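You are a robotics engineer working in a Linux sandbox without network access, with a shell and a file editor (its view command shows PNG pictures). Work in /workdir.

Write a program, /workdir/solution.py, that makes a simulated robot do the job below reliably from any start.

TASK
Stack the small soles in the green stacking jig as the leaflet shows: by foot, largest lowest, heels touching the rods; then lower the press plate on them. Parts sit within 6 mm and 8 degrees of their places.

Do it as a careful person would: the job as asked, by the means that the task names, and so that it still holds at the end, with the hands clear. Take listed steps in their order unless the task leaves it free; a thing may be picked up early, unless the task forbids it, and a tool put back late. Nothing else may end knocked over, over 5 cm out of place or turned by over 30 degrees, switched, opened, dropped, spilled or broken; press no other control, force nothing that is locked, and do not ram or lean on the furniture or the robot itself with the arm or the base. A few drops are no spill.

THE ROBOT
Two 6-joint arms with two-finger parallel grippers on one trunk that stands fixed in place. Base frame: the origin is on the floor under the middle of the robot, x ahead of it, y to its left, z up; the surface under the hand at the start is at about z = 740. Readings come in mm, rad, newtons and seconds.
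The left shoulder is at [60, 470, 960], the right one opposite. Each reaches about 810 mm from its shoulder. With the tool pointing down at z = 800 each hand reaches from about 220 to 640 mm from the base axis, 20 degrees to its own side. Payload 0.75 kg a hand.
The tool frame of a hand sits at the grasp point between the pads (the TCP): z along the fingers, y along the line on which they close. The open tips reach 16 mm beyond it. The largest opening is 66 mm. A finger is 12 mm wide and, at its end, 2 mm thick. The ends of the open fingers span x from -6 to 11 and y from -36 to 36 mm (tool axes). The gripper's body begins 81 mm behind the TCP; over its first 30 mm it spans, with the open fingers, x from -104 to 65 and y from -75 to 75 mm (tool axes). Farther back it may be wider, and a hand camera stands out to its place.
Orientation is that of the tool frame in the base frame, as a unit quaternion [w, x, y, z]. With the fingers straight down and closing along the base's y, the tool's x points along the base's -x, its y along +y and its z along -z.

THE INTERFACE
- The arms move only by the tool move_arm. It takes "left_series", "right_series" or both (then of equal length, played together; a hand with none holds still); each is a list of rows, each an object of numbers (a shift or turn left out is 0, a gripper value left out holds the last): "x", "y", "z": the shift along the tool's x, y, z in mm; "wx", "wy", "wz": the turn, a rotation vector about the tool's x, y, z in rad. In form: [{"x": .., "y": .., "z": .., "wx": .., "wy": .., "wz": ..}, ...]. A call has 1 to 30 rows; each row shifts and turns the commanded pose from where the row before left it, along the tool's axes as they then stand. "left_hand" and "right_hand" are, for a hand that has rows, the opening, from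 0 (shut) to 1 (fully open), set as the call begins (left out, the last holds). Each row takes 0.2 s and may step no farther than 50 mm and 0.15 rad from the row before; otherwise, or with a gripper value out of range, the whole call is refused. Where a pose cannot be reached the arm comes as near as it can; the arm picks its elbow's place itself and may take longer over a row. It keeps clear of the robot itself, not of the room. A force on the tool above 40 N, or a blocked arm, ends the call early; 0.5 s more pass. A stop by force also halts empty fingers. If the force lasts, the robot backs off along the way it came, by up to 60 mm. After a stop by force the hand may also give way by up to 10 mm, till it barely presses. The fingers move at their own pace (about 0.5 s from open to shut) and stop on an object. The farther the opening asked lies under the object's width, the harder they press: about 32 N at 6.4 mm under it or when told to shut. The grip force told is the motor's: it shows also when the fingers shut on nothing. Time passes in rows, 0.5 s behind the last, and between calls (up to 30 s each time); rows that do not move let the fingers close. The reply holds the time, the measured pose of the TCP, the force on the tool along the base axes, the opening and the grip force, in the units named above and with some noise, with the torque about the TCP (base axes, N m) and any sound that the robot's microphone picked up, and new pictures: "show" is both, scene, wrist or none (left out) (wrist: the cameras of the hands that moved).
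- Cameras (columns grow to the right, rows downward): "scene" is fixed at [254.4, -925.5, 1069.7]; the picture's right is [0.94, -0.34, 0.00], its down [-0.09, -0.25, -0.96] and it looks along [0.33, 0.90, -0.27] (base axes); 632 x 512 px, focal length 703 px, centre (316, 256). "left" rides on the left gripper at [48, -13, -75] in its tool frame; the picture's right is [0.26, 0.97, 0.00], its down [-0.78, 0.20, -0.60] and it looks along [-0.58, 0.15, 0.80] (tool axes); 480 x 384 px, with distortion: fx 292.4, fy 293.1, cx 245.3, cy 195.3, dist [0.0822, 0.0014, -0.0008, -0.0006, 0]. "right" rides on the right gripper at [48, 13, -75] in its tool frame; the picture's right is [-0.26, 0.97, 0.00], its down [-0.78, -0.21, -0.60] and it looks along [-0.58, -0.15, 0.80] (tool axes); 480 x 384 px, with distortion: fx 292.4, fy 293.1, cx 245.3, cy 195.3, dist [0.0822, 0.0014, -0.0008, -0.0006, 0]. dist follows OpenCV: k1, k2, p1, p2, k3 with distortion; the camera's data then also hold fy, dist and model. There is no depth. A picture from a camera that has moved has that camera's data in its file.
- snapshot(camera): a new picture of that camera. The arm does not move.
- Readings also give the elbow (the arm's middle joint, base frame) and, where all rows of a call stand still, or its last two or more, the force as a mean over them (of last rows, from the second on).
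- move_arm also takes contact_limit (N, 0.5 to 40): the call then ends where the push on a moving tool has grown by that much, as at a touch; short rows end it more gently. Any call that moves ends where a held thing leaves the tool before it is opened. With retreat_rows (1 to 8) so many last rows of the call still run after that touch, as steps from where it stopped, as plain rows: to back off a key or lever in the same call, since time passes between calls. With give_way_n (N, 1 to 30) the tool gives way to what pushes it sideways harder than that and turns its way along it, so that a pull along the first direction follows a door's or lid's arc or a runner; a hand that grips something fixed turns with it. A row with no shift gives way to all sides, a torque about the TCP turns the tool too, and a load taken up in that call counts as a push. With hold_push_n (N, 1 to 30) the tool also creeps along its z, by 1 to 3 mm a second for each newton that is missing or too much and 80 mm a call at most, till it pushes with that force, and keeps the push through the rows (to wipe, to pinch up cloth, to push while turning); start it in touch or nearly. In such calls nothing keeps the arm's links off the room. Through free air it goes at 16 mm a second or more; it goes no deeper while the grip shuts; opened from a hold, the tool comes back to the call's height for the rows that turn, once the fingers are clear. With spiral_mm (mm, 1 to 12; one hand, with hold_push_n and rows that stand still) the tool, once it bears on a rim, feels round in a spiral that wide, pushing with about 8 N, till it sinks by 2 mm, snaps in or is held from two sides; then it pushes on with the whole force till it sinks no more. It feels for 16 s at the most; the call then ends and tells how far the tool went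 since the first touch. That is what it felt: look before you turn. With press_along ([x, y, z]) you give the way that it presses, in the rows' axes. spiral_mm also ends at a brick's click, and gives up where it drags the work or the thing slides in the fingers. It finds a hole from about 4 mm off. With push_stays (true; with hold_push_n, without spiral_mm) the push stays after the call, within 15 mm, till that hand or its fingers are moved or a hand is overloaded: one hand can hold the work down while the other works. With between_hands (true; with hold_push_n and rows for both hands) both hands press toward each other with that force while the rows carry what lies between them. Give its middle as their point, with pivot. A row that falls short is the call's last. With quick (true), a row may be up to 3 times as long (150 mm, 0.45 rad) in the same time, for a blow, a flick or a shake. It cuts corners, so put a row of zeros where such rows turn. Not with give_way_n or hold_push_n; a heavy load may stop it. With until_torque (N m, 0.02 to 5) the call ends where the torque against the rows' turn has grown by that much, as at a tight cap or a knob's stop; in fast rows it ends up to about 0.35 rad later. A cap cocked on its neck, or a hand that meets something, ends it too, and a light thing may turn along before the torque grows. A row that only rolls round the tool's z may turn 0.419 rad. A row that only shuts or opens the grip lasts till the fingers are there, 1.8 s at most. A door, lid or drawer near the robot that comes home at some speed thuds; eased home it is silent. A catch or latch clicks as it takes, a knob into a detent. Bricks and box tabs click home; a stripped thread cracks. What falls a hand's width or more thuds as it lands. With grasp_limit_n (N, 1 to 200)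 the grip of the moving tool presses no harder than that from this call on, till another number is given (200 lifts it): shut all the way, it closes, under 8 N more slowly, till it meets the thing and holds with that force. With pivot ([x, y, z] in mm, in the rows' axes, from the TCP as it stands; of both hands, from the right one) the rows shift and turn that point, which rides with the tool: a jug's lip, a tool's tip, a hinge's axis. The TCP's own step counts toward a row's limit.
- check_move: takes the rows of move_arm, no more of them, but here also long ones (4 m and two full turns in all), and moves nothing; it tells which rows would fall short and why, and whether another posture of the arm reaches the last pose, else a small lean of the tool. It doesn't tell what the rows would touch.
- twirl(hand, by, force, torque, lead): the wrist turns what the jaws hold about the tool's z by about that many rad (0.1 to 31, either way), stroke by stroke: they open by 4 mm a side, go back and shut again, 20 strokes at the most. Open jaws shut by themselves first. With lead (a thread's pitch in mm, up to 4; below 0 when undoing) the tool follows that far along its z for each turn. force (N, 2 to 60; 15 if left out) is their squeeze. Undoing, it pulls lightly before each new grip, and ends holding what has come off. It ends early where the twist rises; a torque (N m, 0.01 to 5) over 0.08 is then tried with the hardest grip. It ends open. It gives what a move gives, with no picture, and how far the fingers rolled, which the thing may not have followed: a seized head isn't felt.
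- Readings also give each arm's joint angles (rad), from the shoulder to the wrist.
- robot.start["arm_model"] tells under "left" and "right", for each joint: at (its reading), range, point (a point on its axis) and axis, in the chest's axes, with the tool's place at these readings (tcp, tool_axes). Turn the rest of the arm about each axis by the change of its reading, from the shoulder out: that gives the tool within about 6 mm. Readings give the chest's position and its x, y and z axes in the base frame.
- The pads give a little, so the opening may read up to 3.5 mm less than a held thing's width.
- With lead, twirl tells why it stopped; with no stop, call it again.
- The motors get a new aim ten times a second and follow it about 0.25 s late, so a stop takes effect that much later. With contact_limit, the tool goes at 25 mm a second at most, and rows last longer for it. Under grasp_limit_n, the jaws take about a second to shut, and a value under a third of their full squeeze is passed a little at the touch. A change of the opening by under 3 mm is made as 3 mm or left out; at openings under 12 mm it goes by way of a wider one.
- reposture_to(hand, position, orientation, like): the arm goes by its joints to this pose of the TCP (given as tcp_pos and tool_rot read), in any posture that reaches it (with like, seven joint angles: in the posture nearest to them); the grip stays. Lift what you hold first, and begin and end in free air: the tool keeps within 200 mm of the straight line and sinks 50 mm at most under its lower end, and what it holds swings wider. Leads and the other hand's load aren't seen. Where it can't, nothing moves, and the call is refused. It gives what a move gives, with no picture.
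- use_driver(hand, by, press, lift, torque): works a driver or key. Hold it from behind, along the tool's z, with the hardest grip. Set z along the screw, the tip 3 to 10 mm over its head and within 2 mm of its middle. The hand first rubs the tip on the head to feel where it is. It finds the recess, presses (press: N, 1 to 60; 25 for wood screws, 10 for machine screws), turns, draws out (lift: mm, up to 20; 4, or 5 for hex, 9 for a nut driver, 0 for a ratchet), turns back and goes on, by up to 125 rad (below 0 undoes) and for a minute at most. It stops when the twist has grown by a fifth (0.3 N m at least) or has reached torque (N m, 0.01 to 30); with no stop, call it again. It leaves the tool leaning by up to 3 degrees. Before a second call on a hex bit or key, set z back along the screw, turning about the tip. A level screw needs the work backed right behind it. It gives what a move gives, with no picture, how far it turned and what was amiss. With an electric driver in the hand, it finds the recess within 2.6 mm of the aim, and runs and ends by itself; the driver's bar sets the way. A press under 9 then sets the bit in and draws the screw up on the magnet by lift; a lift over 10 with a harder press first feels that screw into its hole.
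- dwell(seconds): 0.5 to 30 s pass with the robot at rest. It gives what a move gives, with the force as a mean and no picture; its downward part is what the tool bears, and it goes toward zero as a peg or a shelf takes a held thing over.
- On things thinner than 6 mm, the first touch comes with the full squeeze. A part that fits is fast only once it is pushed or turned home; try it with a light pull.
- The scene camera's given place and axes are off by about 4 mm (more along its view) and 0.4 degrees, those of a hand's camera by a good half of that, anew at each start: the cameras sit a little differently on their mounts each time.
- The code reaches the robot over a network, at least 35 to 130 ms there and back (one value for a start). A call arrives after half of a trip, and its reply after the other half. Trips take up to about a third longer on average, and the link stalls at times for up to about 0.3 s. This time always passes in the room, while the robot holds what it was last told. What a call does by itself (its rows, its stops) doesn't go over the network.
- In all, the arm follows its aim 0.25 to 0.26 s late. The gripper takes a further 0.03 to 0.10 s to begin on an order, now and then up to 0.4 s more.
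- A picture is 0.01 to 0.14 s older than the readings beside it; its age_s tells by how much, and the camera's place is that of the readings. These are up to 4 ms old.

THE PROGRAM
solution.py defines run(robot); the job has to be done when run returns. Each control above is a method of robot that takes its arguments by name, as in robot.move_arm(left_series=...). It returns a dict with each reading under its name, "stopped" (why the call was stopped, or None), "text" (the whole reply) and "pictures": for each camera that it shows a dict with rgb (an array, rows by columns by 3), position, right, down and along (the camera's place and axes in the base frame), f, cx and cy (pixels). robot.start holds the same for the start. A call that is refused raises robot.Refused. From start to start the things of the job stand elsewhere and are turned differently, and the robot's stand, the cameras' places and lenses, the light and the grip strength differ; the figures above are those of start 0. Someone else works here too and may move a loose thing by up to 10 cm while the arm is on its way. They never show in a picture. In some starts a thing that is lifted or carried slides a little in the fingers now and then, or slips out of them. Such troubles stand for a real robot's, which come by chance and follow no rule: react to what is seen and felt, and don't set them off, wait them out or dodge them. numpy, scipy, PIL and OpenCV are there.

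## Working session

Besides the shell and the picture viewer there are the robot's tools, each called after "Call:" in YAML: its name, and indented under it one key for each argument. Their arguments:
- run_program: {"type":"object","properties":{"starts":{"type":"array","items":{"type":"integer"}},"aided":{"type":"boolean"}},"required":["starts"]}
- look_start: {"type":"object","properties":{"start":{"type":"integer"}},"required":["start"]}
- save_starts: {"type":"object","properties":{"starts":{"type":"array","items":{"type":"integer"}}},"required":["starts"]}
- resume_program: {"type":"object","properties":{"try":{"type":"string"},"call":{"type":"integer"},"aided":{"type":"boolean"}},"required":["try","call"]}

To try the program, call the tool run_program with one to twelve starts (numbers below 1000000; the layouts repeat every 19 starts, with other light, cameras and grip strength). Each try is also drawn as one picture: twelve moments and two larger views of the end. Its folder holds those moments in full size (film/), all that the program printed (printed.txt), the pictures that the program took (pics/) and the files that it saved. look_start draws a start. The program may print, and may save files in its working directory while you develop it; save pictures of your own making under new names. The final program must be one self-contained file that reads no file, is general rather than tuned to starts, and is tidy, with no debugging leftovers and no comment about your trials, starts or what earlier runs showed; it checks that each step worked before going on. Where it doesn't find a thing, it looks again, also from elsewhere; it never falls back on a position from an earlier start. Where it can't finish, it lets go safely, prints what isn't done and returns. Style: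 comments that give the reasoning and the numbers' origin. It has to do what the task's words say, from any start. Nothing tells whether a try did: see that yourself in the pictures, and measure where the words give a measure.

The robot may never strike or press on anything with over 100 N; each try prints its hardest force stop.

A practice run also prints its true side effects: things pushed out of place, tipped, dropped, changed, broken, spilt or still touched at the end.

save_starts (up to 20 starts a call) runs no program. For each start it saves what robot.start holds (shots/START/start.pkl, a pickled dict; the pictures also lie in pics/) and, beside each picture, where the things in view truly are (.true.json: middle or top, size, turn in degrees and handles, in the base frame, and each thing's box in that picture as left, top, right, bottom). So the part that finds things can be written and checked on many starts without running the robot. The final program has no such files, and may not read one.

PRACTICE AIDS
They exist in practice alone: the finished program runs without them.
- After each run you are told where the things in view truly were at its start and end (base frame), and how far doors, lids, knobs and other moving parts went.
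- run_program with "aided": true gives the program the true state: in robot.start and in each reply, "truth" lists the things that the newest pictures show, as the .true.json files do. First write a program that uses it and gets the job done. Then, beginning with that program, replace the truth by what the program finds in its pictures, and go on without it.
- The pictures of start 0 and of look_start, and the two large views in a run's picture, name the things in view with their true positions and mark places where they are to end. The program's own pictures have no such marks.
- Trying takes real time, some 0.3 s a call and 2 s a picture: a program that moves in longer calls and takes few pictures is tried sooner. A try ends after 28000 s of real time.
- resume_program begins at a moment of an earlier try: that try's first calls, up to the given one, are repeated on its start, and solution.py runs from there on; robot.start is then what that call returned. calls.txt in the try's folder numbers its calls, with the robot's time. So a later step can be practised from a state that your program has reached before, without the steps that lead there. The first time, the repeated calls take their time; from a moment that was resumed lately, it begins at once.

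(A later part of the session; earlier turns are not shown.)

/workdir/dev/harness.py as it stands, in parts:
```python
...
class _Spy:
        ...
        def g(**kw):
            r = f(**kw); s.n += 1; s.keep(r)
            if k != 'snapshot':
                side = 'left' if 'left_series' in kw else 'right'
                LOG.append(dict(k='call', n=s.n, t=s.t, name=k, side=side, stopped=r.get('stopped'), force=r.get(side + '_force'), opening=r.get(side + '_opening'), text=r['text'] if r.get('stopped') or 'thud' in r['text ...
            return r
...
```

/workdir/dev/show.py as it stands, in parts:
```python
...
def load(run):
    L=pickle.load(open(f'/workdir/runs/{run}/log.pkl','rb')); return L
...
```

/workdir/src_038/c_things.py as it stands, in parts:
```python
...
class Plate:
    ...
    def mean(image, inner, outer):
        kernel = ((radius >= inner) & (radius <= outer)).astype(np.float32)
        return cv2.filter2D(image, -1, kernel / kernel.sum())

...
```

```bash
cd /workdir && python3 -c "
import pickle,cv2,numpy as np
L=pickle.load(open('runs/039_start210/log.pkl','rb'))
V=L['views']
print([(i,v['side'][0],int(cv2.imdecode(v['png'],1).mean())) for i,v in enumerate(V[:90])])
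"; grep -n "PLAN\|TROUBLE\|CHECK\|LETGO" runs/039_start210/trace.txt | head -30 | cut -c1-150
```

```text
[(0, 'l', 190), (1, 'l', 195), (2, 'l', 190), (3, 'l', 195), (4, 'l', 188), (5, 'l', 177), (6, 'r', 97), (7, 'r', 88), (8, 'r', 89), (9, 'r', 101), (10, 'r', 89), (11, 'r', 89), (12, 'r', 96), (13, 'r', 83), (14, 'r', 89), (15, 'r', 76), (16, 'l', 191), (17, 'l', 202), (18, 'l', 177), (19, 'l', 200), (20, 'l', 160), (21, 'l', 194), (22, 'l', 173), (23, 'l', 204), (24, 'l', 198), (25, 'l', 172), (26, 'l', 198), (27, 'l', 203), (28, 'r', 89), (29, 'r', 103), (30, 'r', 99), (31, 'r', 105), (32, 'r', 88), (33, 'r', 107), (34, 'r', 94), (35, 'r', 84), (36, 'r', 86), (37, 'r', 77), (38, 'r', 61), (39, 'r', 82), (40, 'l', 172), (41, 'l', 173), (42, 'l', 165), (43, 'l', 164), (44, 'r', 79), (45, 'r', 78), (46, 'l', 172), (47, 'l', 178), (48, 'l', 170), (49, 'l', 166), (50, 'r', 86), (51, 'r', 78), (52, 'l', 169), (53, 'l', 164), (54, 'l', 163), (55, 'l', 168), (56, 'r', 74), (57, 'r', 75), (58, 'l', 170), (59, 'l', 167), (60, 'l', 167), (61, 'l', 169), (62, 'r', 80), (63, 'r', 73), (64, 'l', 169), (65, 'l', 173), (66, 'l', 171), (67, 'l', 168), (68, 'r', 72), (69, 'r', 79), (70, 'l', 177), (71, 'l', 170), (72, 'l', 168), (73, 'l', 162), (74, 'r', 82), (75, 'r', 81), (76, 'l', 171), (77, 'l', 164), (78, 'l', 169), (79, 'l', 171), (80, 'l', 167), (81, 'l', 164), (82, 'r', 77), (83, 'r', 79), (84, 'l', 174), (85, 'l', 167), (86, 'l', 167), (87, 'l', 167), (88, 'r', 79), (89, 'r', 77)]
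66: 77   156 PLAN green-dot left sole right F x-28 lean0/0 roll0 relay(-192.0 -15.0 -14.0 y75.0 r0.0 p-0.0)
83: 97   187 LETGO green-dot left sole relay (0.2 -0.6 -0.1 y-0.1 r-0.1 p0.0)
88:102   194 PLAN green-dot left sole left F x-28 lean0/0 roll0 goal
92:107   208 TROUBLE the green-dot left sole is no longer where it was
108:121   239 PLAN green-dot left sole left F x-28 lean2/0 roll0 goal
112:127   254 TROUBLE the green-dot left sole is no longer where it was
128:141   284 PLAN green-dot left sole left F x-28 lean-5/0 roll0 goal
132:147   300 TROUBLE the green-dot left sole is no longer where it was
147:161   330 PLAN green-dot left sole left F x-28 lean5/0 roll0 goal
151:167   346 TROUBLE the green-dot left sole is no longer where it was
167:181   377 PLAN green-dot left sole left F x-28 lean7/0 roll0 goal
171:187   392 TROUBLE the green-dot left sole is no longer where it was
187:201   423 PLAN green-dot left sole left F x-28 lean-10/0 roll0 goal
191:207   438 TROUBLE the green-dot left sole is no longer where it was
207:221   469 PLAN green-dot left sole left F x-28 lean0/0 roll0 goal
211:227   484 TROUBLE the green-dot left sole is no longer where it was
217:231   489 PLAN green-dot left sole left F x-28 lean2/0 roll0 goal
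220:235   494 TROUBLE the green-dot left sole is no longer where it was
236:249   524 PLAN green-dot left sole left F x-28 lean-5/0 roll0 goal
240:255   540 TROUBLE the green-dot left sole is no longer where it was
256:269   570 PLAN green-dot left sole left F x-28 lean5/0 roll0 goal
272:289   607 TROUBLE the green-dot left sole does not show well in the hand
280:298   626 LETGO green-dot left sole relay (-0.6 -0.5 0.7 y0.0 r-0.1 p0.2)
305:331   685 PLAN green-dot left sole left F x-28 lean7/0 roll0 goal
327:365   737 LETGO green-dot left sole goal (-2.1 1.3 2.0 y0.3 r0.1 p-0.4)
335:371   746 CHECK green-dot left sole ok (-0.7 1.3 0.5 y1.4 r-0.0 p-0.0) jig (0.6 0.7 0.0 y0.0 r0.0 p-0.0)
362:419   844 TROUBLE the green-dot right sole is not to be found
387:463   926 TROUBLE the green-dot right sole is not to be found
416:509  1014 TROUBLE the green-dot right sole is not to be found
444:555  1100 TROUBLE the green-dot right sole is not to be found
```

```bash
cd /workdir && python3 -c "
import pickle,cv2,numpy as np
L=pickle.load(open('runs/039_start210/log.pkl','rb'))
V=L['views']
ls=[i for i,v in enumerate(V) if v['side']=='left']
print(len(V),ls[-95:])
ids=[16,20,41,43,ls[ls.index(next(i for i in ls if V[i]['n']>=348))],ls[ls.index(next(i for i in ls if V[i]['n']>=368))]]
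print(ids)
ims=[cv2.cvtColor(cv2.imdecode(V[i]['png'],1),cv2.COLOR_RGB2BGR) for i in ids]
cv2.imwrite('v/a.png',np.vstack([np.hstack(ims[:3]),np.hstack(ims[3:])]))"
```

```text
447 [270, 271, 272, 273, 274, 275, 276, 286, 287, 288, 289, 290, 291, 292, 293, 294, 295, 296, 306, 307, 308, 309, 310, 311, 312, 313, 314, 315, 316, 327, 328, 329, 330, 331, 332, 333, 334, 335, 336, 337, 348, 349, 350, 351, 352, 353, 354, 355, 356, 357, 358, 369, 370, 371, 372, 373, 374, 375, 376, 377, 378, 379, 389, 390, 391, 392, 393, 394, 395, 396, 397, 398, 399, 410, 411, 412, 413, 414, 415, 416, 417, 418, 419, 420, 431, 432, 433, 434, 435, 436, 437, 438, 439, 440, 441]
[16, 20, 41, 43, 112, 115]
```

View /workdir/v/a.png

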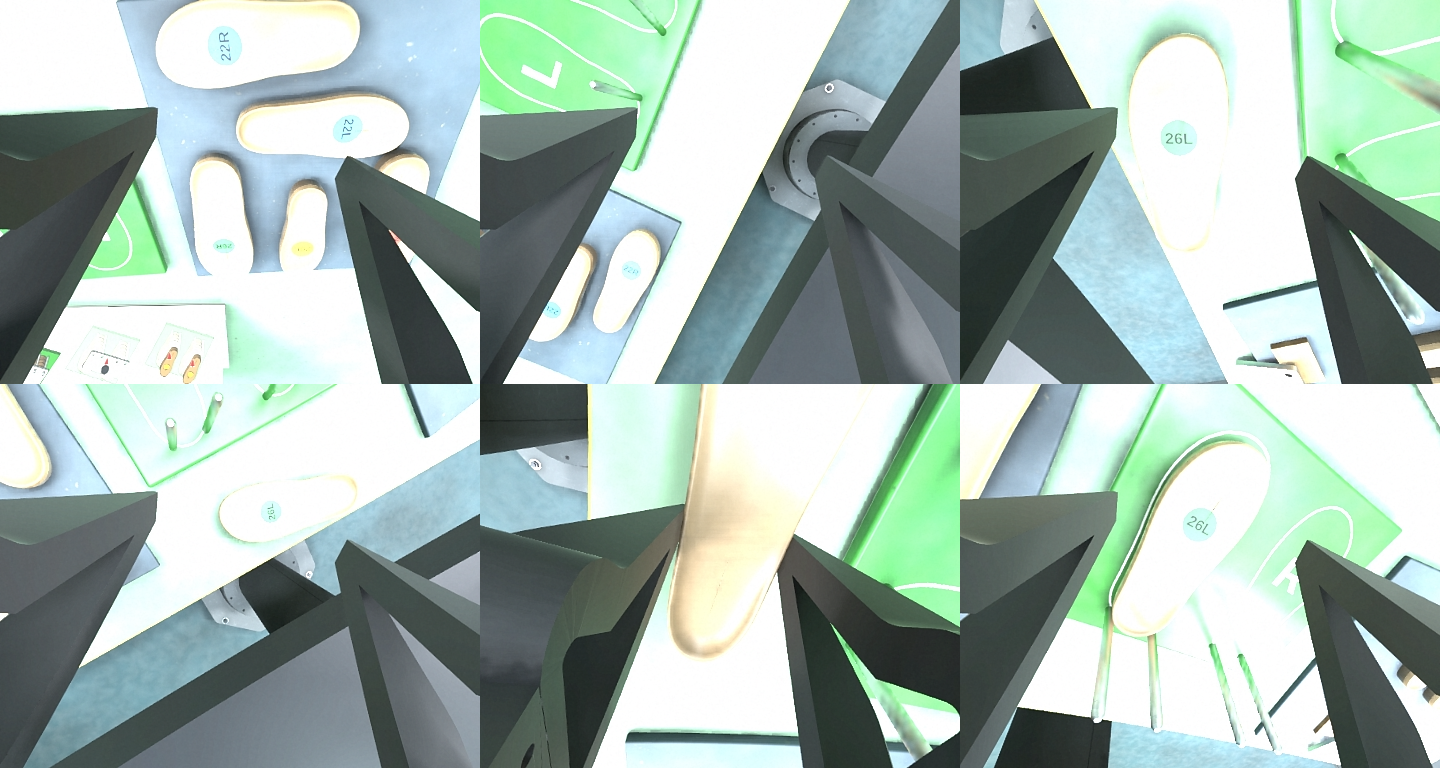

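Call:
save_starts:
  starts: [300,301,302,303,304,305,306,307,308,309,310,311,312,313,314,315,316,317,318,319]

```text
shots/300: start.pkl, pics/000_scene.true.json, pics/000_right.true.json, pics/000_left.true.json
shots/301: start.pkl, pics/000_scene.true.json, pics/000_right.true.json, pics/000_left.true.json
shots/302: start.pkl, pics/000_scene.true.json, pics/000_right.true.json, pics/000_left.true.json
shots/303: start.pkl, pics/000_scene.true.json, pics/000_right.true.json, pics/000_left.true.json
shots/304: start.pkl, pics/000_scene.true.json, pics/000_right.true.json, pics/000_left.true.json
shots/305: start.pkl, pics/000_scene.true.json, pics/000_right.true.json, pics/000_left.true.json
shots/306: start.pkl, pics/000_scene.true.json, pics/000_right.true.json, pics/000_left.true.json
shots/307: start.pkl, pics/000_scene.true.json, pics/000_right.true.json, pics/000_left.true.json
shots/308: start.pkl, pics/000_scene.true.json, pics/000_right.true.json, pics/000_left.true.json
shots/309: start.pkl, pics/000_scene.true.json, pics/000_right.true.json, pics/000_left.true.json
shots/310: start.pkl, pics/000_scene.true.json, pics/000_right.true.json, pics/000_left.true.json
shots/311: start.pkl, pics/000_scene.true.json, pics/000_right.true.json, pics/000_left.true.json
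shots/312: start.pkl, pics/000_scene.true.json, pics/000_right.true.json, pics/000_left.true.json
shots/313: start.pkl, pics/000_scene.true.json, pics/000_right.true.json, pics/000_left.true.json
shots/314: start.pkl, pics/000_scene.true.json, pics/000_right.true.json, pics/000_left.true.json
shots/315: start.pkl, pics/000_scene.true.json, pics/000_right.true.json, pics/000_left.true.json
shots/316: start.pkl, pics/000_scene.true.json, pics/000_right.true.json, pics/000_left.true.json
shots/317: start.pkl, pics/000_scene.true.json, pics/000_right.true.json, pics/000_left.true.json
shots/318: start.pkl, pics/000_scene.true.json, pics/000_right.true.json, pics/000_left.true.json
shots/319: start.pkl, pics/000_scene.true.json, pics/000_right.true.json, pics/000_left.true.json
```

Call:
save_starts:
  starts: [320,321,322,323,324,325,326,327,328,329,330,331,332,333,334,335,336,337,338,339]

```text
shots/320: start.pkl, pics/000_scene.true.json, pics/000_right.true.json, pics/000_left.true.json
shots/321: start.pkl, pics/000_scene.true.json, pics/000_right.true.json, pics/000_left.true.json
shots/322: start.pkl, pics/000_scene.true.json, pics/000_right.true.json, pics/000_left.true.json
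shots/323: start.pkl, pics/000_scene.true.json, pics/000_right.true.json, pics/000_left.true.json
shots/324: start.pkl, pics/000_scene.true.json, pics/000_right.true.json, pics/000_left.true.json
shots/325: start.pkl, pics/000_scene.true.json, pics/000_right.true.json, pics/000_left.true.json
shots/326: start.pkl, pics/000_scene.true.json, pics/000_right.true.json, pics/000_left.true.json
shots/327: start.pkl, pics/000_scene.true.json, pics/000_right.true.json, pics/000_left.true.json
shots/328: start.pkl, pics/000_scene.true.json, pics/000_right.true.json, pics/000_left.true.json
shots/329: start.pkl, pics/000_scene.true.json, pics/000_right.true.json, pics/000_left.true.json
shots/330: start.pkl, pics/000_scene.true.json, pics/000_right.true.json, pics/000_left.true.json
shots/331: start.pkl, pics/000_scene.true.json, pics/000_right.true.json, pics/000_left.true.json
shots/332: start.pkl, pics/000_scene.true.json, pics/000_right.true.json, pics/000_left.true.json
shots/333: start.pkl, pics/000_scene.true.json, pics/000_right.true.json, pics/000_left.true.json
shots/334: start.pkl, pics/000_scene.true.json, pics/000_right.true.json, pics/000_left.true.json
shots/335: start.pkl, pics/000_scene.true.json, pics/000_right.true.json, pics/000_left.true.json
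shots/336: start.pkl, pics/000_scene.true.json, pics/000_right.true.json, pics/000_left.true.json
shots/337: start.pkl, pics/000_scene.true.json, pics/000_right.true.json, pics/000_left.true.json
shots/338: start.pkl, pics/000_scene.true.json, pics/000_right.true.json, pics/000_left.true.json
shots/339: start.pkl, pics/000_scene.true.json, pics/000_right.true.json, pics/000_left.true.json
```

Call:
save_starts:
  starts: [340,341,342,343,344,345,346,347,348,349,350,351,352,353,354,355,356,357,358,359]

```text
shots/340: start.pkl, pics/000_scene.true.json, pics/000_right.true.json, pics/000_left.true.json
shots/341: start.pkl, pics/000_scene.true.json, pics/000_right.true.json, pics/000_left.true.json
shots/342: start.pkl, pics/000_scene.true.json, pics/000_right.true.json, pics/000_left.true.json
shots/343: start.pkl, pics/000_scene.true.json, pics/000_right.true.json, pics/000_left.true.json
shots/344: start.pkl, pics/000_scene.true.json, pics/000_right.true.json, pics/000_left.true.json
shots/345: start.pkl, pics/000_scene.true.json, pics/000_right.true.json, pics/000_left.true.json
shots/346: start.pkl, pics/000_scene.true.json, pics/000_right.true.json, pics/000_left.true.json
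shots/347: start.pkl, pics/000_scene.true.json, pics/000_right.true.json, pics/000_left.true.json
shots/348: start.pkl, pics/000_scene.true.json, pics/000_right.true.json, pics/000_left.true.json
shots/349: start.pkl, pics/000_scene.true.json, pics/000_right.true.json, pics/000_left.true.json
shots/350: start.pkl, pics/000_scene.true.json, pics/000_right.true.json, pics/000_left.true.json
shots/351: start.pkl, pics/000_scene.true.json, pics/000_right.true.json, pics/000_left.true.json
shots/352: start.pkl, pics/000_scene.true.json, pics/000_right.true.json, pics/000_left.true.json
shots/353: start.pkl, pics/000_scene.true.json, pics/000_right.true.json, pics/000_left.true.json
shots/354: start.pkl, pics/000_scene.true.json, pics/000_right.true.json, pics/000_left.true.json
shots/355: start.pkl, pics/000_scene.true.json, pics/000_right.true.json, pics/000_left.true.json
shots/356: start.pkl, pics/000_scene.true.json, pics/000_right.true.json, pics/000_left.true.json
shots/357: start.pkl, pics/000_scene.true.json, pics/000_right.true.json, pics/000_left.true.json
shots/358: start.pkl, pics/000_scene.true.json, pics/000_right.true.json, pics/000_left.true.json
shots/359: start.pkl, pics/000_scene.true.json, pics/000_right.true.json, pics/000_left.true.json
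```

Call:
save_starts:
  starts: [360,361,362,363,364,365,366,367,368,369,370,371,372,373,374,375,376,377,378,379]

```text
shots/360: start.pkl, pics/000_scene.true.json, pics/000_right.true.json, pics/000_left.true.json
shots/361: start.pkl, pics/000_scene.true.json, pics/000_right.true.json, pics/000_left.true.json
shots/362: start.pkl, pics/000_scene.true.json, pics/000_right.true.json, pics/000_left.true.json
shots/363: start.pkl, pics/000_scene.true.json, pics/000_right.true.json, pics/000_left.true.json
shots/364: start.pkl, pics/000_scene.true.json, pics/000_right.true.json, pics/000_left.true.json
shots/365: start.pkl, pics/000_scene.true.json, pics/000_right.true.json, pics/000_left.true.json
shots/366: start.pkl, pics/000_scene.true.json, pics/000_right.true.json, pics/000_left.true.json
shots/367: start.pkl, pics/000_scene.true.json, pics/000_right.true.json, pics/000_left.true.json
shots/368: start.pkl, pics/000_scene.true.json, pics/000_right.true.json, pics/000_left.true.json
shots/369: start.pkl, pics/000_scene.true.json, pics/000_right.true.json, pics/000_left.true.json
shots/370: start.pkl, pics/000_scene.true.json, pics/000_right.true.json, pics/000_left.true.json
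shots/371: start.pkl, pics/000_scene.true.json, pics/000_right.true.json, pics/000_left.true.json
shots/372: start.pkl, pics/000_scene.true.json, pics/000_right.true.json, pics/000_left.true.json
shots/373: start.pkl, pics/000_scene.true.json, pics/000_right.true.json, pics/000_left.true.json
shots/374: start.pkl, pics/000_scene.true.json, pics/000_right.true.json, pics/000_left.true.json
shots/375: start.pkl, pics/000_scene.true.json, pics/000_right.true.json, pics/000_left.true.json
shots/376: start.pkl, pics/000_scene.true.json, pics/000_right.true.json, pics/000_left.true.json
shots/377: start.pkl, pics/000_scene.true.json, pics/000_right.true.json, pics/000_left.true.json
shots/378: start.pkl, pics/000_scene.true.json, pics/000_right.true.json, pics/000_left.true.json
shots/379: start.pkl, pics/000_scene.true.json, pics/000_right.true.json, pics/000_left.true.json
```

Call:
save_starts:
  starts: [380,381,382,383,384,385,386,387,388,389,390,391,392,393,394,395,396,397,398,399]

```text
shots/380: start.pkl, pics/000_scene.true.json, pics/000_right.true.json, pics/000_left.true.json
shots/381: start.pkl, pics/000_scene.true.json, pics/000_right.true.json, pics/000_left.true.json
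shots/382: start.pkl, pics/000_scene.true.json, pics/000_right.true.json, pics/000_left.true.json
shots/383: start.pkl, pics/000_scene.true.json, pics/000_right.true.json, pics/000_left.true.json
shots/384: start.pkl, pics/000_scene.true.json, pics/000_right.true.json, pics/000_left.true.json
shots/385: start.pkl, pics/000_scene.true.json, pics/000_right.true.json, pics/000_left.true.json
shots/386: start.pkl, pics/000_scene.true.json, pics/000_right.true.json, pics/000_left.true.json
shots/387: start.pkl, pics/000_scene.true.json, pics/000_right.true.json, pics/000_left.true.json
shots/388: start.pkl, pics/000_scene.true.json, pics/000_right.true.json, pics/000_left.true.json
shots/389: start.pkl, pics/000_scene.true.json, pics/000_right.true.json, pics/000_left.true.json
shots/390: start.pkl, pics/000_scene.true.json, pics/000_right.true.json, pics/000_left.true.json
shots/391: start.pkl, pics/000_scene.true.json, pics/000_right.true.json, pics/000_left.true.json
shots/392: start.pkl, pics/000_scene.true.json, pics/000_right.true.json, pics/000_left.true.json
shots/393: start.pkl, pics/000_scene.true.json, pics/000_right.true.json, pics/000_left.true.json
shots/394: start.pkl, pics/000_scene.true.json, pics/000_right.true.json, pics/000_left.true.json
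shots/395: start.pkl, pics/000_scene.true.json, pics/000_right.true.json, pics/000_left.true.json
shots/396: start.pkl, pics/000_scene.true.json, pics/000_right.true.json, pics/000_left.true.json
shots/397: start.pkl, pics/000_scene.true.json, pics/000_right.true.json, pics/000_left.true.json
shots/398: start.pkl, pics/000_scene.true.json, pics/000_right.true.json, pics/000_left.true.json
shots/399: start.pkl, pics/000_scene.true.json, pics/000_right.true.json, pics/000_left.true.json
```

Call:
save_starts:
  starts: [400,401,402,403,404,405,406,407,408,409,410,411,412,413,414,415,416,417,418,419]

```text
shots/400: start.pkl, pics/000_scene.true.json, pics/000_right.true.json, pics/000_left.true.json
shots/401: start.pkl, pics/000_scene.true.json, pics/000_right.true.json, pics/000_left.true.json
shots/402: start.pkl, pics/000_scene.true.json, pics/000_right.true.json, pics/000_left.true.json
shots/403: start.pkl, pics/000_scene.true.json, pics/000_right.true.json, pics/000_left.true.json
shots/404: start.pkl, pics/000_scene.true.json, pics/000_right.true.json, pics/000_left.true.json
shots/405: start.pkl, pics/000_scene.true.json, pics/000_right.true.json, pics/000_left.true.json
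shots/406: start.pkl, pics/000_scene.true.json, pics/000_right.true.json, pics/000_left.true.json
shots/407: start.pkl, pics/000_scene.true.json, pics/000_right.true.json, pics/000_left.true.json
shots/408: start.pkl, pics/000_scene.true.json, pics/000_right.true.json, pics/000_left.true.json
shots/409: start.pkl, pics/000_scene.true.json, pics/000_right.true.json, pics/000_left.true.json
shots/410: start.pkl, pics/000_scene.true.json, pics/000_right.true.json, pics/000_left.true.json
shots/411: start.pkl, pics/000_scene.true.json, pics/000_right.true.json, pics/000_left.true.json
shots/412: start.pkl, pics/000_scene.true.json, pics/000_right.true.json, pics/000_left.true.json
shots/413: start.pkl, pics/000_scene.true.json, pics/000_right.true.json, pics/000_left.true.json
shots/414: start.pkl, pics/000_scene.true.json, pics/000_right.true.json, pics/000_left.true.json
shots/415: start.pkl, pics/000_scene.true.json, pics/000_right.true.json, pics/000_left.true.json
shots/416: start.pkl, pics/000_scene.true.json, pics/000_right.true.json, pics/000_left.true.json
shots/417: start.pkl, pics/000_scene.true.json, pics/000_right.true.json, pics/000_left.true.json
shots/418: start.pkl, pics/000_scene.true.json, pics/000_right.true.json, pics/000_left.true.json
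shots/419: start.pkl, pics/000_scene.true.json, pics/000_right.true.json, pics/000_left.true.json
```

Call:
save_starts:
  starts: [420,421,422,423,424,425,426,427,428,429,430,431,432,433,434,435,436,437,438,439]

```text
shots/420: start.pkl, pics/000_scene.true.json, pics/000_right.true.json, pics/000_left.true.json
shots/421: start.pkl, pics/000_scene.true.json, pics/000_right.true.json, pics/000_left.true.json
shots/422: start.pkl, pics/000_scene.true.json, pics/000_right.true.json, pics/000_left.true.json
shots/423: start.pkl, pics/000_scene.true.json, pics/000_right.true.json, pics/000_left.true.json
shots/424: start.pkl, pics/000_scene.true.json, pics/000_right.true.json, pics/000_left.true.json
shots/425: start.pkl, pics/000_scene.true.json, pics/000_right.true.json, pics/000_left.true.json
shots/426: start.pkl, pics/000_scene.true.json, pics/000_right.true.json, pics/000_left.true.json
shots/427: start.pkl, pics/000_scene.true.json, pics/000_right.true.json, pics/000_left.true.json
shots/428: start.pkl, pics/000_scene.true.json, pics/000_right.true.json, pics/000_left.true.json
shots/429: start.pkl, pics/000_scene.true.json, pics/000_right.true.json, pics/000_left.true.json
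shots/430: start.pkl, pics/000_scene.true.json, pics/000_right.true.json, pics/000_left.true.json
shots/431: start.pkl, pics/000_scene.true.json, pics/000_right.true.json, pics/000_left.true.json
shots/432: start.pkl, pics/000_scene.true.json, pics/000_right.true.json, pics/000_left.true.json
shots/433: start.pkl, pics/000_scene.true.json, pics/000_right.true.json, pics/000_left.true.json
shots/434: start.pkl, pics/000_scene.true.json, pics/000_right.true.json, pics/000_left.true.json
shots/435: start.pkl, pics/000_scene.true.json, pics/000_right.true.json, pics/000_left.true.json
shots/436: start.pkl, pics/000_scene.true.json, pics/000_right.true.json, pics/000_left.true.json
shots/437: start.pkl, pics/000_scene.true.json, pics/000_right.true.json, pics/000_left.true.json
shots/438: start.pkl, pics/000_scene.true.json, pics/000_right.true.json, pics/000_left.true.json
shots/439: start.pkl, pics/000_scene.true.json, pics/000_right.true.json, pics/000_left.true.json
```

Call:
save_starts:
  starts: [440,441,442,443,444,445,446,447,448,449,450,451,452,453,454,455,456,457,458,459]

```text
shots/440: start.pkl, pics/000_scene.true.json, pics/000_right.true.json, pics/000_left.true.json
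shots/441: start.pkl, pics/000_scene.true.json, pics/000_right.true.json, pics/000_left.true.json
shots/442: start.pkl, pics/000_scene.true.json, pics/000_right.true.json, pics/000_left.true.json
shots/443: start.pkl, pics/000_scene.true.json, pics/000_right.true.json, pics/000_left.true.json
shots/444: start.pkl, pics/000_scene.true.json, pics/000_right.true.json, pics/000_left.true.json
shots/445: start.pkl, pics/000_scene.true.json, pics/000_right.true.json, pics/000_left.true.json
shots/446: start.pkl, pics/000_scene.true.json, pics/000_right.true.json, pics/000_left.true.json
shots/447: start.pkl, pics/000_scene.true.json, pics/000_right.true.json, pics/000_left.true.json
shots/448: start.pkl, pics/000_scene.true.json, pics/000_right.true.json, pics/000_left.true.json
shots/449: start.pkl, pics/000_scene.true.json, pics/000_right.true.json, pics/000_left.true.json
shots/450: start.pkl, pics/000_scene.true.json, pics/000_right.true.json, pics/000_left.true.json
shots/451: start.pkl, pics/000_scene.true.json, pics/000_right.true.json, pics/000_left.true.json
shots/452: start.pkl, pics/000_scene.true.json, pics/000_right.true.json, pics/000_left.true.json
shots/453: start.pkl, pics/000_scene.true.json, pics/000_right.true.json, pics/000_left.true.json
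shots/454: start.pkl, pics/000_scene.true.json, pics/000_right.true.json, pics/000_left.true.json
shots/455: start.pkl, pics/000_scene.true.json, pics/000_right.true.json, pics/000_left.true.json
shots/456: start.pkl, pics/000_scene.true.json, pics/000_right.true.json, pics/000_left.true.json
shots/457: start.pkl, pics/000_scene.true.json, pics/000_right.true.json, pics/000_left.true.json
shots/458: start.pkl, pics/000_scene.true.json, pics/000_right.true.json, pics/000_left.true.json
shots/459: start.pkl, pics/000_scene.true.json, pics/000_right.true.json, pics/000_left.true.json
```

```bash
cd /workdir
cat > dev/cams.py <<'EOF'
import pickle,glob,numpy as np,cv2
r=[]
for d in sorted(glob.glob('shots/*/start.pkl')):
    st=pickle.load(open(d,'rb'))
    for cam in ('left','right','scene'):
        im=np.asarray(st['pictures'][cam]['rgb']).astype(np.float32); g=im.mean(2)
        hp=g-cv2.GaussianBlur(g,(0,0),1.5); noise=np.median(np.abs(hp))
        gx=cv2.magnitude(*[cv2.Sobel(cv2.GaussianBlur(g,(0,0),.5),cv2.CV_32F,a,1-a) for a in (0,1)]); gy=cv2.magnitude(*[cv2.Sobel(cv2.GaussianBlur(g,(0,0),2),cv2.CV_32F,a,1-a) for a in (0,1)])
        sharp=np.percentile(gx,99.5)/np.percentile(gy,99.5)
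        m=im.reshape(-1,3).mean(0)
        r.append(dict(k=d.split('/')[1],cam=cam,clip=(im.max(2)>=253).mean(),mean=g.mean(),noise=noise,sharp=sharp,rg=np.log(m[0]/m[1]),bg=np.log(m[2]/m[1]),dist=np.linalg.norm(np.array(st['pictures'][cam]['position'])-(490,0,754)),f=st['pictures'][cam]['f']))
H=[x for x in r if x['cam']!='scene']; S=[x for x in r if x['cam']=='scene']
print(len(H))
for name,G,keys in (('hand',H,('clip','mean','noise','sharp','rg','bg','f')),('scene',S,('clip','mean','dist'))):
  for key in keys:
    G.sort(key=lambda x:x[key]); f=lambda L:' '.join('%s%s:%.2f'%(x['k'],x['cam'][0],x[key]) for x in L)
    print(name,key,'median %.2f'%G[len(G)//2][key],'| low',f(G[:4]),'| high',f(G[-7:]))
EOF
python3 dev/cams.py
```

```text
520
hand clip median 0.00 | low 0l:0.00 11l:0.00 13l:0.00 13r:0.00 | high 333r:0.07 439r:0.07 204r:0.07 12l:0.08 211r:0.09 449r:0.16 210l:0.64
hand mean median 98.97 | low 338r:61.56 409r:62.33 232r:70.22 434l:70.59 | high 204r:131.12 380l:131.91 12l:133.93 322l:134.63 211r:138.85 449r:147.39 210l:199.00
hand noise median 1.05 | low 235r:0.55 210l:0.56 251r:0.56 212r:0.57 | high 386r:1.86 4r:1.87 223r:1.88 429l:1.91 5002l:1.91 316l:1.93 5005l:2.04
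hand sharp median 2.09 | low 402r:1.65 334r:1.69 14r:1.69 316r:1.71 | high 379l:2.53 412r:2.54 425l:2.55 446l:2.56 398r:2.58 246l:2.65 398l:2.66
hand rg median -0.16 | low 401l:-0.31 430l:-0.28 317r:-0.26 386l:-0.26 | high 5000r:-0.08 437r:-0.08 340l:-0.08 210l:-0.08 360r:-0.07 900019l:-0.07 440r:-0.06
hand bg median -0.18 | low 375l:-0.31 900019l:-0.30 343l:-0.29 232l:-0.28 | high 228r:-0.06 372l:-0.06 386r:-0.05 385r:-0.05 317r:-0.05 210l:-0.03 409r:0.00
hand f median 292.40 | low 375l:292.40 900019l:292.40 343l:292.40 232l:292.40 | high 228r:292.40 372l:292.40 386r:292.40 385r:292.40 317r:292.40 210l:292.40 409r:292.40
scene clip median 0.00 | low 103s:0.00 17s:0.00 204s:0.00 212s:0.00 | high 345s:0.03 331s:0.04 229s:0.05 426s:0.05 12s:0.07 419s:0.08 369s:0.29
scene mean median 91.71 | low 420s:69.87 900016s:71.97 358s:73.91 70013s:74.62 | high 4s:114.24 442s:114.49 12s:116.72 229s:120.71 426s:120.99 419s:126.23 369s:148.35
scene dist median 1026.85 | low 10s:900.35 8s:910.29 430s:911.37 352s:922.53 | high 217s:1523.28 253s:1754.93 224s:1778.93 437s:1804.85 307s:1837.64 350s:2188.10 103s:2796.26
```

Call:
run_program:
  starts: [449,338,409,402,5005,401,375,350]
  aided: true

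```text
start 449: the program ran to its end; ended at 839 s after 523 calls; force stops 0; side effects: none; picture: runs/048_start449/film.png
truly, at the start (base frame, mm): red-dot right sole middle [468.0, 508.0, 758.0], turned -84.0 degrees; yellow-dot left sole middle [485.0, 418.0, 758.0], turned -91.0 degrees; green-dot right sole middle [473.0, 330.0, 758.0], turned -89.0 degrees; blue-dot left sole middle [363.0, 421.0, 758.0], turned -1.0 degrees; green-dot left sole middle [465.0, -99.0, 758.0], turned 90.0 degrees; yellow-dot right sole middle [468.0, -200.0, 758.0], turned -90.0 degrees; red-dot left sole middle [449.0, -289.0, 758.0], turned -98.0 degrees; blue-dot right sole middle [298.0, 367.0, 758.0], turned -178.0 degrees; press plate middle [299.0, -185.0, 773.0], turned -95.0 degrees; press plate board middle [399.0, -194.0, 748.0], turned -95.0 degrees; sole board middle [415.0, 414.0, 744.0], turned -87.0 degrees; stacking jig middle [440.0, 120.0, 796.0], turned -90.0 degrees; stacking leaflet middle [708.0, 125.0, 873.0], turned -90.0 degrees
truly, at the end (base frame, mm): red-dot right sole middle [431.0, 68.0, 782.0], turned -89.0 degrees; yellow-dot left sole middle [417.0, 172.0, 820.0], turned -91.0 degrees; green-dot right sole middle [439.0, 68.0, 763.0], turned -90.0 degrees; blue-dot left sole middle [423.0, 171.0, 801.0], turned -93.0 degrees; green-dot left sole middle [438.0, 173.0, 763.0], turned -91.0 degrees; yellow-dot right sole middle [414.0, 68.0, 820.0], turned -88.0 degrees; red-dot left sole middle [432.0, 173.0, 782.0], turned -91.0 degrees; blue-dot right sole middle [424.0, 66.0, 801.0], turned -88.0 degrees; press plate middle [386.0, 121.0, 847.0], turned -90.0 degrees; sole board middle [415.0, 414.0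, 744.0], turned -87.0 degrees; press plate board middle [399.0, -194.0, 748.0], turned -95.0 degrees; stacking jig middle [440.0, 120.0, 796.0], turned -90.0 degrees
the red-dot right sole is no longer where it was
The soles are stacked and the press plate lies on them.
calls 523 sim 839 real 415

start 338: the program ran to its end; ended at 768 s after 501 calls; force stops 0; side effects: none; picture: runs/048_start338/film.png
truly, at the start (base frame, mm): red-dot right sole middle [473.0, 395.0, 758.0], turned -91.0 degrees; yellow-dot left sole middle [480.0, 304.0, 758.0], turned -98.0 degrees; green-dot right sole middle [456.0, 218.0, 758.0], turned -96.0 degrees; blue-dot left sole middle [359.0, 322.0, 758.0], turned -8.0 degrees; green-dot left sole middle [438.0, -190.0, 758.0], turned -79.0 degrees; yellow-dot right sole middle [470.0, -273.0, 758.0], turned -76.0 degrees; red-dot left sole middle [473.0, -364.0, 758.0], turned -84.0 degrees; blue-dot right sole middle [288.0, 276.0, 758.0], turned 175.0 degrees; press plate middle [302.0, -301.0, 773.0], turned -81.0 degrees; stacking jig middle [440.0, 20.0, 796.0], turned -90.0 degrees; press plate board middle [401.0, -285.0, 748.0], turned -81.0 degrees; sole board middle [410.0, 309.0, 744.0], turned -94.0 degrees; stacking leaflet middle [706.0, -18.0, 873.0], turned -86.0 degrees
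truly, at the end (base frame, mm): red-dot right sole middle [433.0, -34.0, 782.0], turned -89.0 degrees; yellow-dot left sole middle [415.0, 72.0, 820.0], turned -93.0 degrees; green-dot right sole middle [440.0, -31.0, 763.0], turned -89.0 degrees; blue-dot left sole middle [426.0, 74.0, 801.0], turned -90.0 degrees; green-dot left sole middle [438.0, 74.0, 763.0], turned -90.0 degrees; yellow-dot right sole middle [415.0, -33.0, 820.0], turned -90.0 degrees; red-dot left sole middle [431.0, 74.0, 782.0], turned -90.0 degrees; blue-dot right sole middle [424.0, -34.0, 801.0], turned -90.0 degrees; press plate middle [384.0, 21.0, 847.0], turned -90.0 degrees; sole board middle [410.0, 309.0, 744.0], turned -94.0 degrees; press plate board middle [401.0, -285.0, 748.0], turned -81.0 degrees
The soles are stacked and the press plate lies on them.
calls 501 sim 768 real 390

start 409: the program ran to its end; ended at 828 s after 534 calls; force stops 0; side effects: none; picture: runs/048_start409/film.png
truly, at the start (base frame, mm): red-dot right sole middle [559.0, 442.0, 758.0], turned -88.0 degrees; yellow-dot left sole middle [570.0, 351.0, 758.0], turned -95.0 degrees; green-dot right sole middle [551.0, 264.0, 758.0], turned -93.0 degrees; blue-dot left sole middle [448.0, 363.0, 758.0], turned -5.0 degrees; green-dot left sole middle [559.0, -137.0, 758.0], turned -86.0 degrees; yellow-dot right sole middle [580.0, -224.0, 758.0], turned -83.0 degrees; red-dot left sole middle [571.0, -315.0, 758.0], turned -91.0 degrees; blue-dot right sole middle [326.0, 293.0, 754.0], turned -179.0 degrees; press plate middle [362.0, -99.0, 766.0], turned 94.0 degrees; stacking jig middle [540.0, 70.0, 796.0], turned -90.0 degrees; sole board middle [500.0, 352.0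, 744.0], turned -91.0 degrees
truly, at the end (base frame, mm): red-dot right sole middle [532.0, 17.0, 782.0], turned -91.0 degrees; yellow-dot left sole middle [515.0, 124.0, 820.0], turned -90.0 degrees; green-dot right sole middle [540.0, 14.0, 763.0], turned -91.0 degrees; blue-dot left sole middle [524.0, 125.0, 801.0], turned -88.0 degrees; green-dot left sole middle [538.0, 124.0, 763.0], turned -89.0 degrees; yellow-dot right sole middle [514.0, 16.0, 820.0], turned -91.0 degrees; red-dot left sole middle [532.0, 123.0, 782.0], turned -90.0 degrees; blue-dot right sole middle [524.0, 17.0, 801.0], turned -90.0 degrees; press plate middle [486.0, 70.0, 847.0], turned -90.0 degrees; sole board middle [500.0, 352.0, 744.0], turned -91.0 degrees; press plate board middle [510.0, -227.0, 748.0], turned -88.0 degrees
The soles are stacked and the press plate lies on them.
calls 534 sim 828 real 437

start 402: the program ran to its end; ended at 1009 s after 624 calls; force stops 0; side effects: none; picture: runs/048_start402/film.png
truly, at the start (base frame, mm): red-dot right sole middle [545.0, 453.0, 758.0], turned -8.0 degrees; yellow-dot left sole middle [570.0, 310.0, 758.0], turned -94.0 degrees; green-dot right sole middle [552.0, 222.0, 758.0], turned -92.0 degrees; blue-dot left sole middle [448.0, 320.0, 758.0], turned -4.0 degrees; green-dot left sole middle [552.0, -184.0, 758.0], turned -89.0 degrees; yellow-dot right sole middle [568.0, -271.0, 758.0], turned -86.0 degrees; red-dot left sole middle [555.0, -362.0, 758.0], turned -94.0 degrees; blue-dot right sole middle [380.0, 270.0, 758.0], turned 179.0 degrees; press plate middle [388.0, -245.0, 773.0], turned -101.0 degrees; press plate board middle [498.0, -270.0, 748.0], turned -91.0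 degrees; sole board middle [500.0, 310.0, 744.0], turned -90.0 degrees; stacking jig middle [540.0, 20.0, 796.0], turned -90.0 degrees
truly, at the end (base frame, mm): red-dot right sole middle [531.0, -34.0, 782.0], turned -90.0 degrees; yellow-dot left sole middle [514.0, 73.0, 820.0], turned -90.0 degrees; green-dot right sole middle [541.0, -33.0, 763.0], turned -88.0 degrees; blue-dot left sole middle [523.0, 74.0, 801.0], turned -90.0 degrees; green-dot left sole middle [538.0, 74.0, 763.0], turned -90.0 degrees; yellow-dot right sole middle [514.0, -34.0, 820.0], turned -90.0 degrees; red-dot left sole middle [533.0, 75.0, 782.0], turned -90.0 degrees; blue-dot right sole middle [525.0, -32.0, 801.0], turned -89.0 degrees; press plate middle [486.0, 21.0, 847.0], turned -90.0 degrees; sole board middle [500.0, 310.0, 744.0], turned -90.0 degrees; press plate board middle [498.0, -270.0, 748.0], turned -91.0 degrees
the green-dot right sole is no longer where it was
The soles are stacked and the press plate lies on them.
calls 624 sim 1009 real 525

start 5005: the program ran to its end; ended at 837 s after 493 calls; force stops 0; side effects: none; picture: runs/048_start5005/film.png
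truly, at the start (base frame, mm): red-dot right sole middle [415.0, 542.0, 758.0], turned 86.0 degrees; yellow-dot left sole middle [489.0, 419.0, 758.0], turned 111.0 degrees; green-dot right sole middle [452.0, 322.0, 758.0], turned -92.0 degrees; blue-dot left sole middle [348.0, 420.0, 758.0], turned -4.0 degrees; green-dot left sole middle [462.0, -87.0, 758.0], turned -83.0 degrees; yellow-dot right sole middle [487.0, -172.0, 758.0], turned -80.0 degrees; red-dot left sole middle [483.0, -263.0, 758.0], turned -88.0 degrees; blue-dot right sole middle [280.0, 370.0, 758.0], turned 179.0 degrees; press plate middle [318.0, -187.0, 773.0], turned -85.0 degrees; stacking jig middle [440.0, 120.0, 796.0], turned -90.0 degrees; press plate board middle [417.0, -178.0, 748.0], turned -85.0 degrees; sole board middle [400.0, 410.0, 744.0], turned -90.0 degrees; stacking leaflet middle [705.0, 137.0, 873.0], turned -88.0 degrees
truly, at the end (base frame, mm): red-dot right sole middle [432.0, 68.0, 782.0], turned -89.0 degrees; yellow-dot left sole middle [415.0, 173.0, 820.0], turned -90.0 degrees; green-dot right sole middle [438.0, 66.0, 763.0], turned -90.0 degrees; blue-dot left sole middle [425.0, 174.0, 801.0], turned -90.0 degrees; green-dot left sole middle [438.0, 174.0, 763.0], turned -89.0 degrees; yellow-dot right sole middle [416.0, 68.0, 820.0], turned -88.0 degrees; red-dot left sole middle [431.0, 175.0, 782.0], turned -90.0 degrees; blue-dot right sole middle [424.0, 68.0, 801.0], turned -89.0 degrees; press plate middle [384.0, 121.0, 847.0], turned -90.0 degrees; sole board middle [400.0, 410.0, 744.0], turned -90.0 degrees; press plate board middle [417.0, -178.0, 748.0], turned -85.0 degrees; stacking jig middle [440.0, 120.0, 796.0], turned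 -90.0 degrees
the yellow-dot left sole is no longer where it was
The soles are stacked and the press plate lies on them.
calls 493 sim 837 real 411

start 401: the program ran to its end; ended at 866 s after 551 calls; force stops 0; side effects: none; picture: runs/048_start401/film.png
truly, at the start (base frame, mm): red-dot right sole middle [512.0, 355.0, 758.0], turned -86.0 degrees; yellow-dot left sole middle [571.0, 278.0, 758.0], turned -88.0 degrees; green-dot right sole middle [510.0, 177.0, 758.0], turned -91.0 degrees; blue-dot left sole middle [404.0, 273.0, 758.0], turned -3.0 degrees; green-dot left sole middle [549.0, -203.0, 758.0], turned -91.0 degrees; yellow-dot right sole middle [520.0, -320.0, 758.0], turned -85.0 degrees; red-dot left sole middle [508.0, -410.0, 758.0], turned -93.0 degrees; blue-dot right sole middle [309.0, 215.0, 758.0], turned -166.0 degrees; press plate middle [373.0, -265.0, 773.0], turned 72.0 degrees; stacking jig middle [490.0, -30.0, 796.0], turned -90.0 degrees; press plate board middle [450.0, -320.0, 748.0], turned -90.0 degrees; sole board middle [455.0, 264.0, 744.0], turned -89.0 degrees
truly, at the end (base frame, mm): red-dot right sole middle [481.0, -84.0, 782.0], turned -91.0 degrees; yellow-dot left sole middle [467.0, 24.0, 820.0], turned -90.0 degrees; green-dot right sole middle [488.0, -84.0, 763.0], turned -91.0 degrees; blue-dot left sole middle [474.0, 25.0, 801.0], turned -89.0 degrees; green-dot left sole middle [488.0, 24.0, 763.0], turned -90.0 degrees; yellow-dot right sole middle [465.0, -83.0, 820.0], turned -89.0 degrees; red-dot left sole middle [482.0, 23.0, 782.0], turned -91.0 degrees; blue-dot right sole middle [474.0, -83.0, 801.0], turned -89.0 degrees; press plate middle [435.0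, -29.0, 847.0], turned -90.0 degrees; press plate board middle [450.0, -320.0, 748.0], turned -90.0 degrees; sole board middle [455.0, 264.0, 744.0], turned -89.0 degrees
The soles are stacked and the press plate lies on them.
calls 551 sim 866 real 454

start 375: the program ran to its end; ended at 903 s after 557 calls; force stops 0; side effects: none; picture: runs/048_start375/film.png
truly, at the start (base frame, mm): red-dot right sole middle [508.0, 350.0, 758.0], turned -87.0 degrees; yellow-dot left sole middle [520.0, 260.0, 758.0], turned -94.0 degrees; green-dot right sole middle [502.0, 172.0, 758.0], turned -92.0 degrees; blue-dot left sole middle [398.0, 270.0, 758.0], turned -4.0 degrees; green-dot left sole middle [511.0, -217.0, 758.0], turned 87.0 degrees; yellow-dot right sole middle [521.0, -318.0, 758.0], turned -83.0 degrees; red-dot left sole middle [509.0, -439.0, 758.0], turned -105.0 degrees; blue-dot right sole middle [330.0, 220.0, 758.0], turned 179.0 degrees; press plate middle [351.0, -323.0, 773.0], turned -88.0 degrees; stacking jig middle [490.0, -30.0, 796.0], turned -90.0 degrees; press plate board middle [451.0, -321.0, 748.0], turned -88.0 degrees; sole board middle [450.0, 260.0, 744.0], turned -90.0 degrees; stacking leaflet middle [753.0, -3.0, 873.0], turned -89.0 degrees
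truly, at the end (base frame, mm): red-dot right sole middle [483.0, -83.0, 782.0], turned -90.0 degrees; yellow-dot left sole middle [465.0, 22.0, 820.0], turned -92.0 degrees; green-dot right sole middle [489.0, -83.0, 763.0], turned -91.0 degrees; blue-dot left sole middle [473.0, 24.0, 801.0], turned -90.0 degrees; green-dot left sole middle [488.0, 23.0, 763.0], turned -90.0 degrees; yellow-dot right sole middle [466.0, -84.0, 820.0], turned -90.0 degrees; red-dot left sole middle [481.0, 23.0, 782.0], turned -91.0 degrees; blue-dot right sole middle [473.0, -84.0, 801.0], turned -90.0 degrees; press plate middle [435.0, -30.0, 847.0], turned -90.0 degrees; press plate board middle [451.0, -321.0, 748.0], turned -88.0 degrees; sole board middle [450.0, 260.0, 744.0], turned -90.0 degrees
the red-dot right sole is no longer where it was
The soles are stacked and the press plate lies on them.
calls 557 sim 903 real 452

start 350: the program ran to its end; ended at 886 s after 538 calls; force stops 0; side effects: none; picture: runs/048_start350/film.png
truly, at the start (base frame, mm): red-dot right sole middle [415.0, 542.0, 758.0], turned 86.0 degrees; yellow-dot left sole middle [489.0, 419.0, 758.0], turned 111.0 degrees; green-dot right sole middle [452.0, 322.0, 758.0], turned -92.0 degrees; blue-dot left sole middle [348.0, 420.0, 758.0], turned -4.0 degrees; green-dot left sole middle [462.0, -87.0, 758.0], turned -83.0 degrees; yellow-dot right sole middle [487.0, -172.0, 758.0], turned -80.0 degrees; red-dot left sole middle [483.0, -263.0, 758.0], turned -88.0 degrees; blue-dot right sole middle [280.0, 370.0, 758.0], turned 179.0 degrees; press plate middle [318.0, -187.0, 773.0], turned -85.0 degrees; sole board middle [400.0, 410.0, 744.0], turned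 -90.0 degrees; stacking jig middle [440.0, 120.0, 796.0], turned -90.0 degrees; press plate board middle [417.0, -178.0, 748.0], turned -85.0 degrees; stacking leaflet middle [705.0, 137.0, 873.0], turned -88.0 degrees
truly, at the end (base frame, mm): red-dot right sole middle [431.0, 67.0, 782.0], turned -89.0 degrees; yellow-dot left sole middle [415.0, 174.0, 820.0], turned -90.0 degrees; green-dot right sole middle [438.0, 68.0, 763.0], turned -89.0 degrees; blue-dot left sole middle [423.0, 174.0, 801.0], turned -90.0 degrees; green-dot left sole middle [438.0, 173.0, 763.0], turned -91.0 degrees; yellow-dot right sole middle [414.0, 67.0, 820.0], turned -89.0 degrees; red-dot left sole middle [431.0, 173.0, 782.0], turned -90.0 degrees; blue-dot right sole middle [423.0, 68.0, 801.0], turned -89.0 degrees; press plate middle [386.0, 121.0, 847.0], turned -90.0 degrees; sole board middle [400.0, 410.0, 744.0], turned -90.0 degrees; press plate board middle [417.0, -178.0, 748.0], turned -85.0 degrees; stacking jig middle [440.0, 120.0, 796.0], turned -90.0 degrees
the blue-dot left sole is no longer where it was
The soles are stacked and the press plate lies on them.
calls 538 sim 886 real 456
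```

```bash
cd /workdir && rm -rf src_048 && cp -r src src_048
```

```text
(no output)
```

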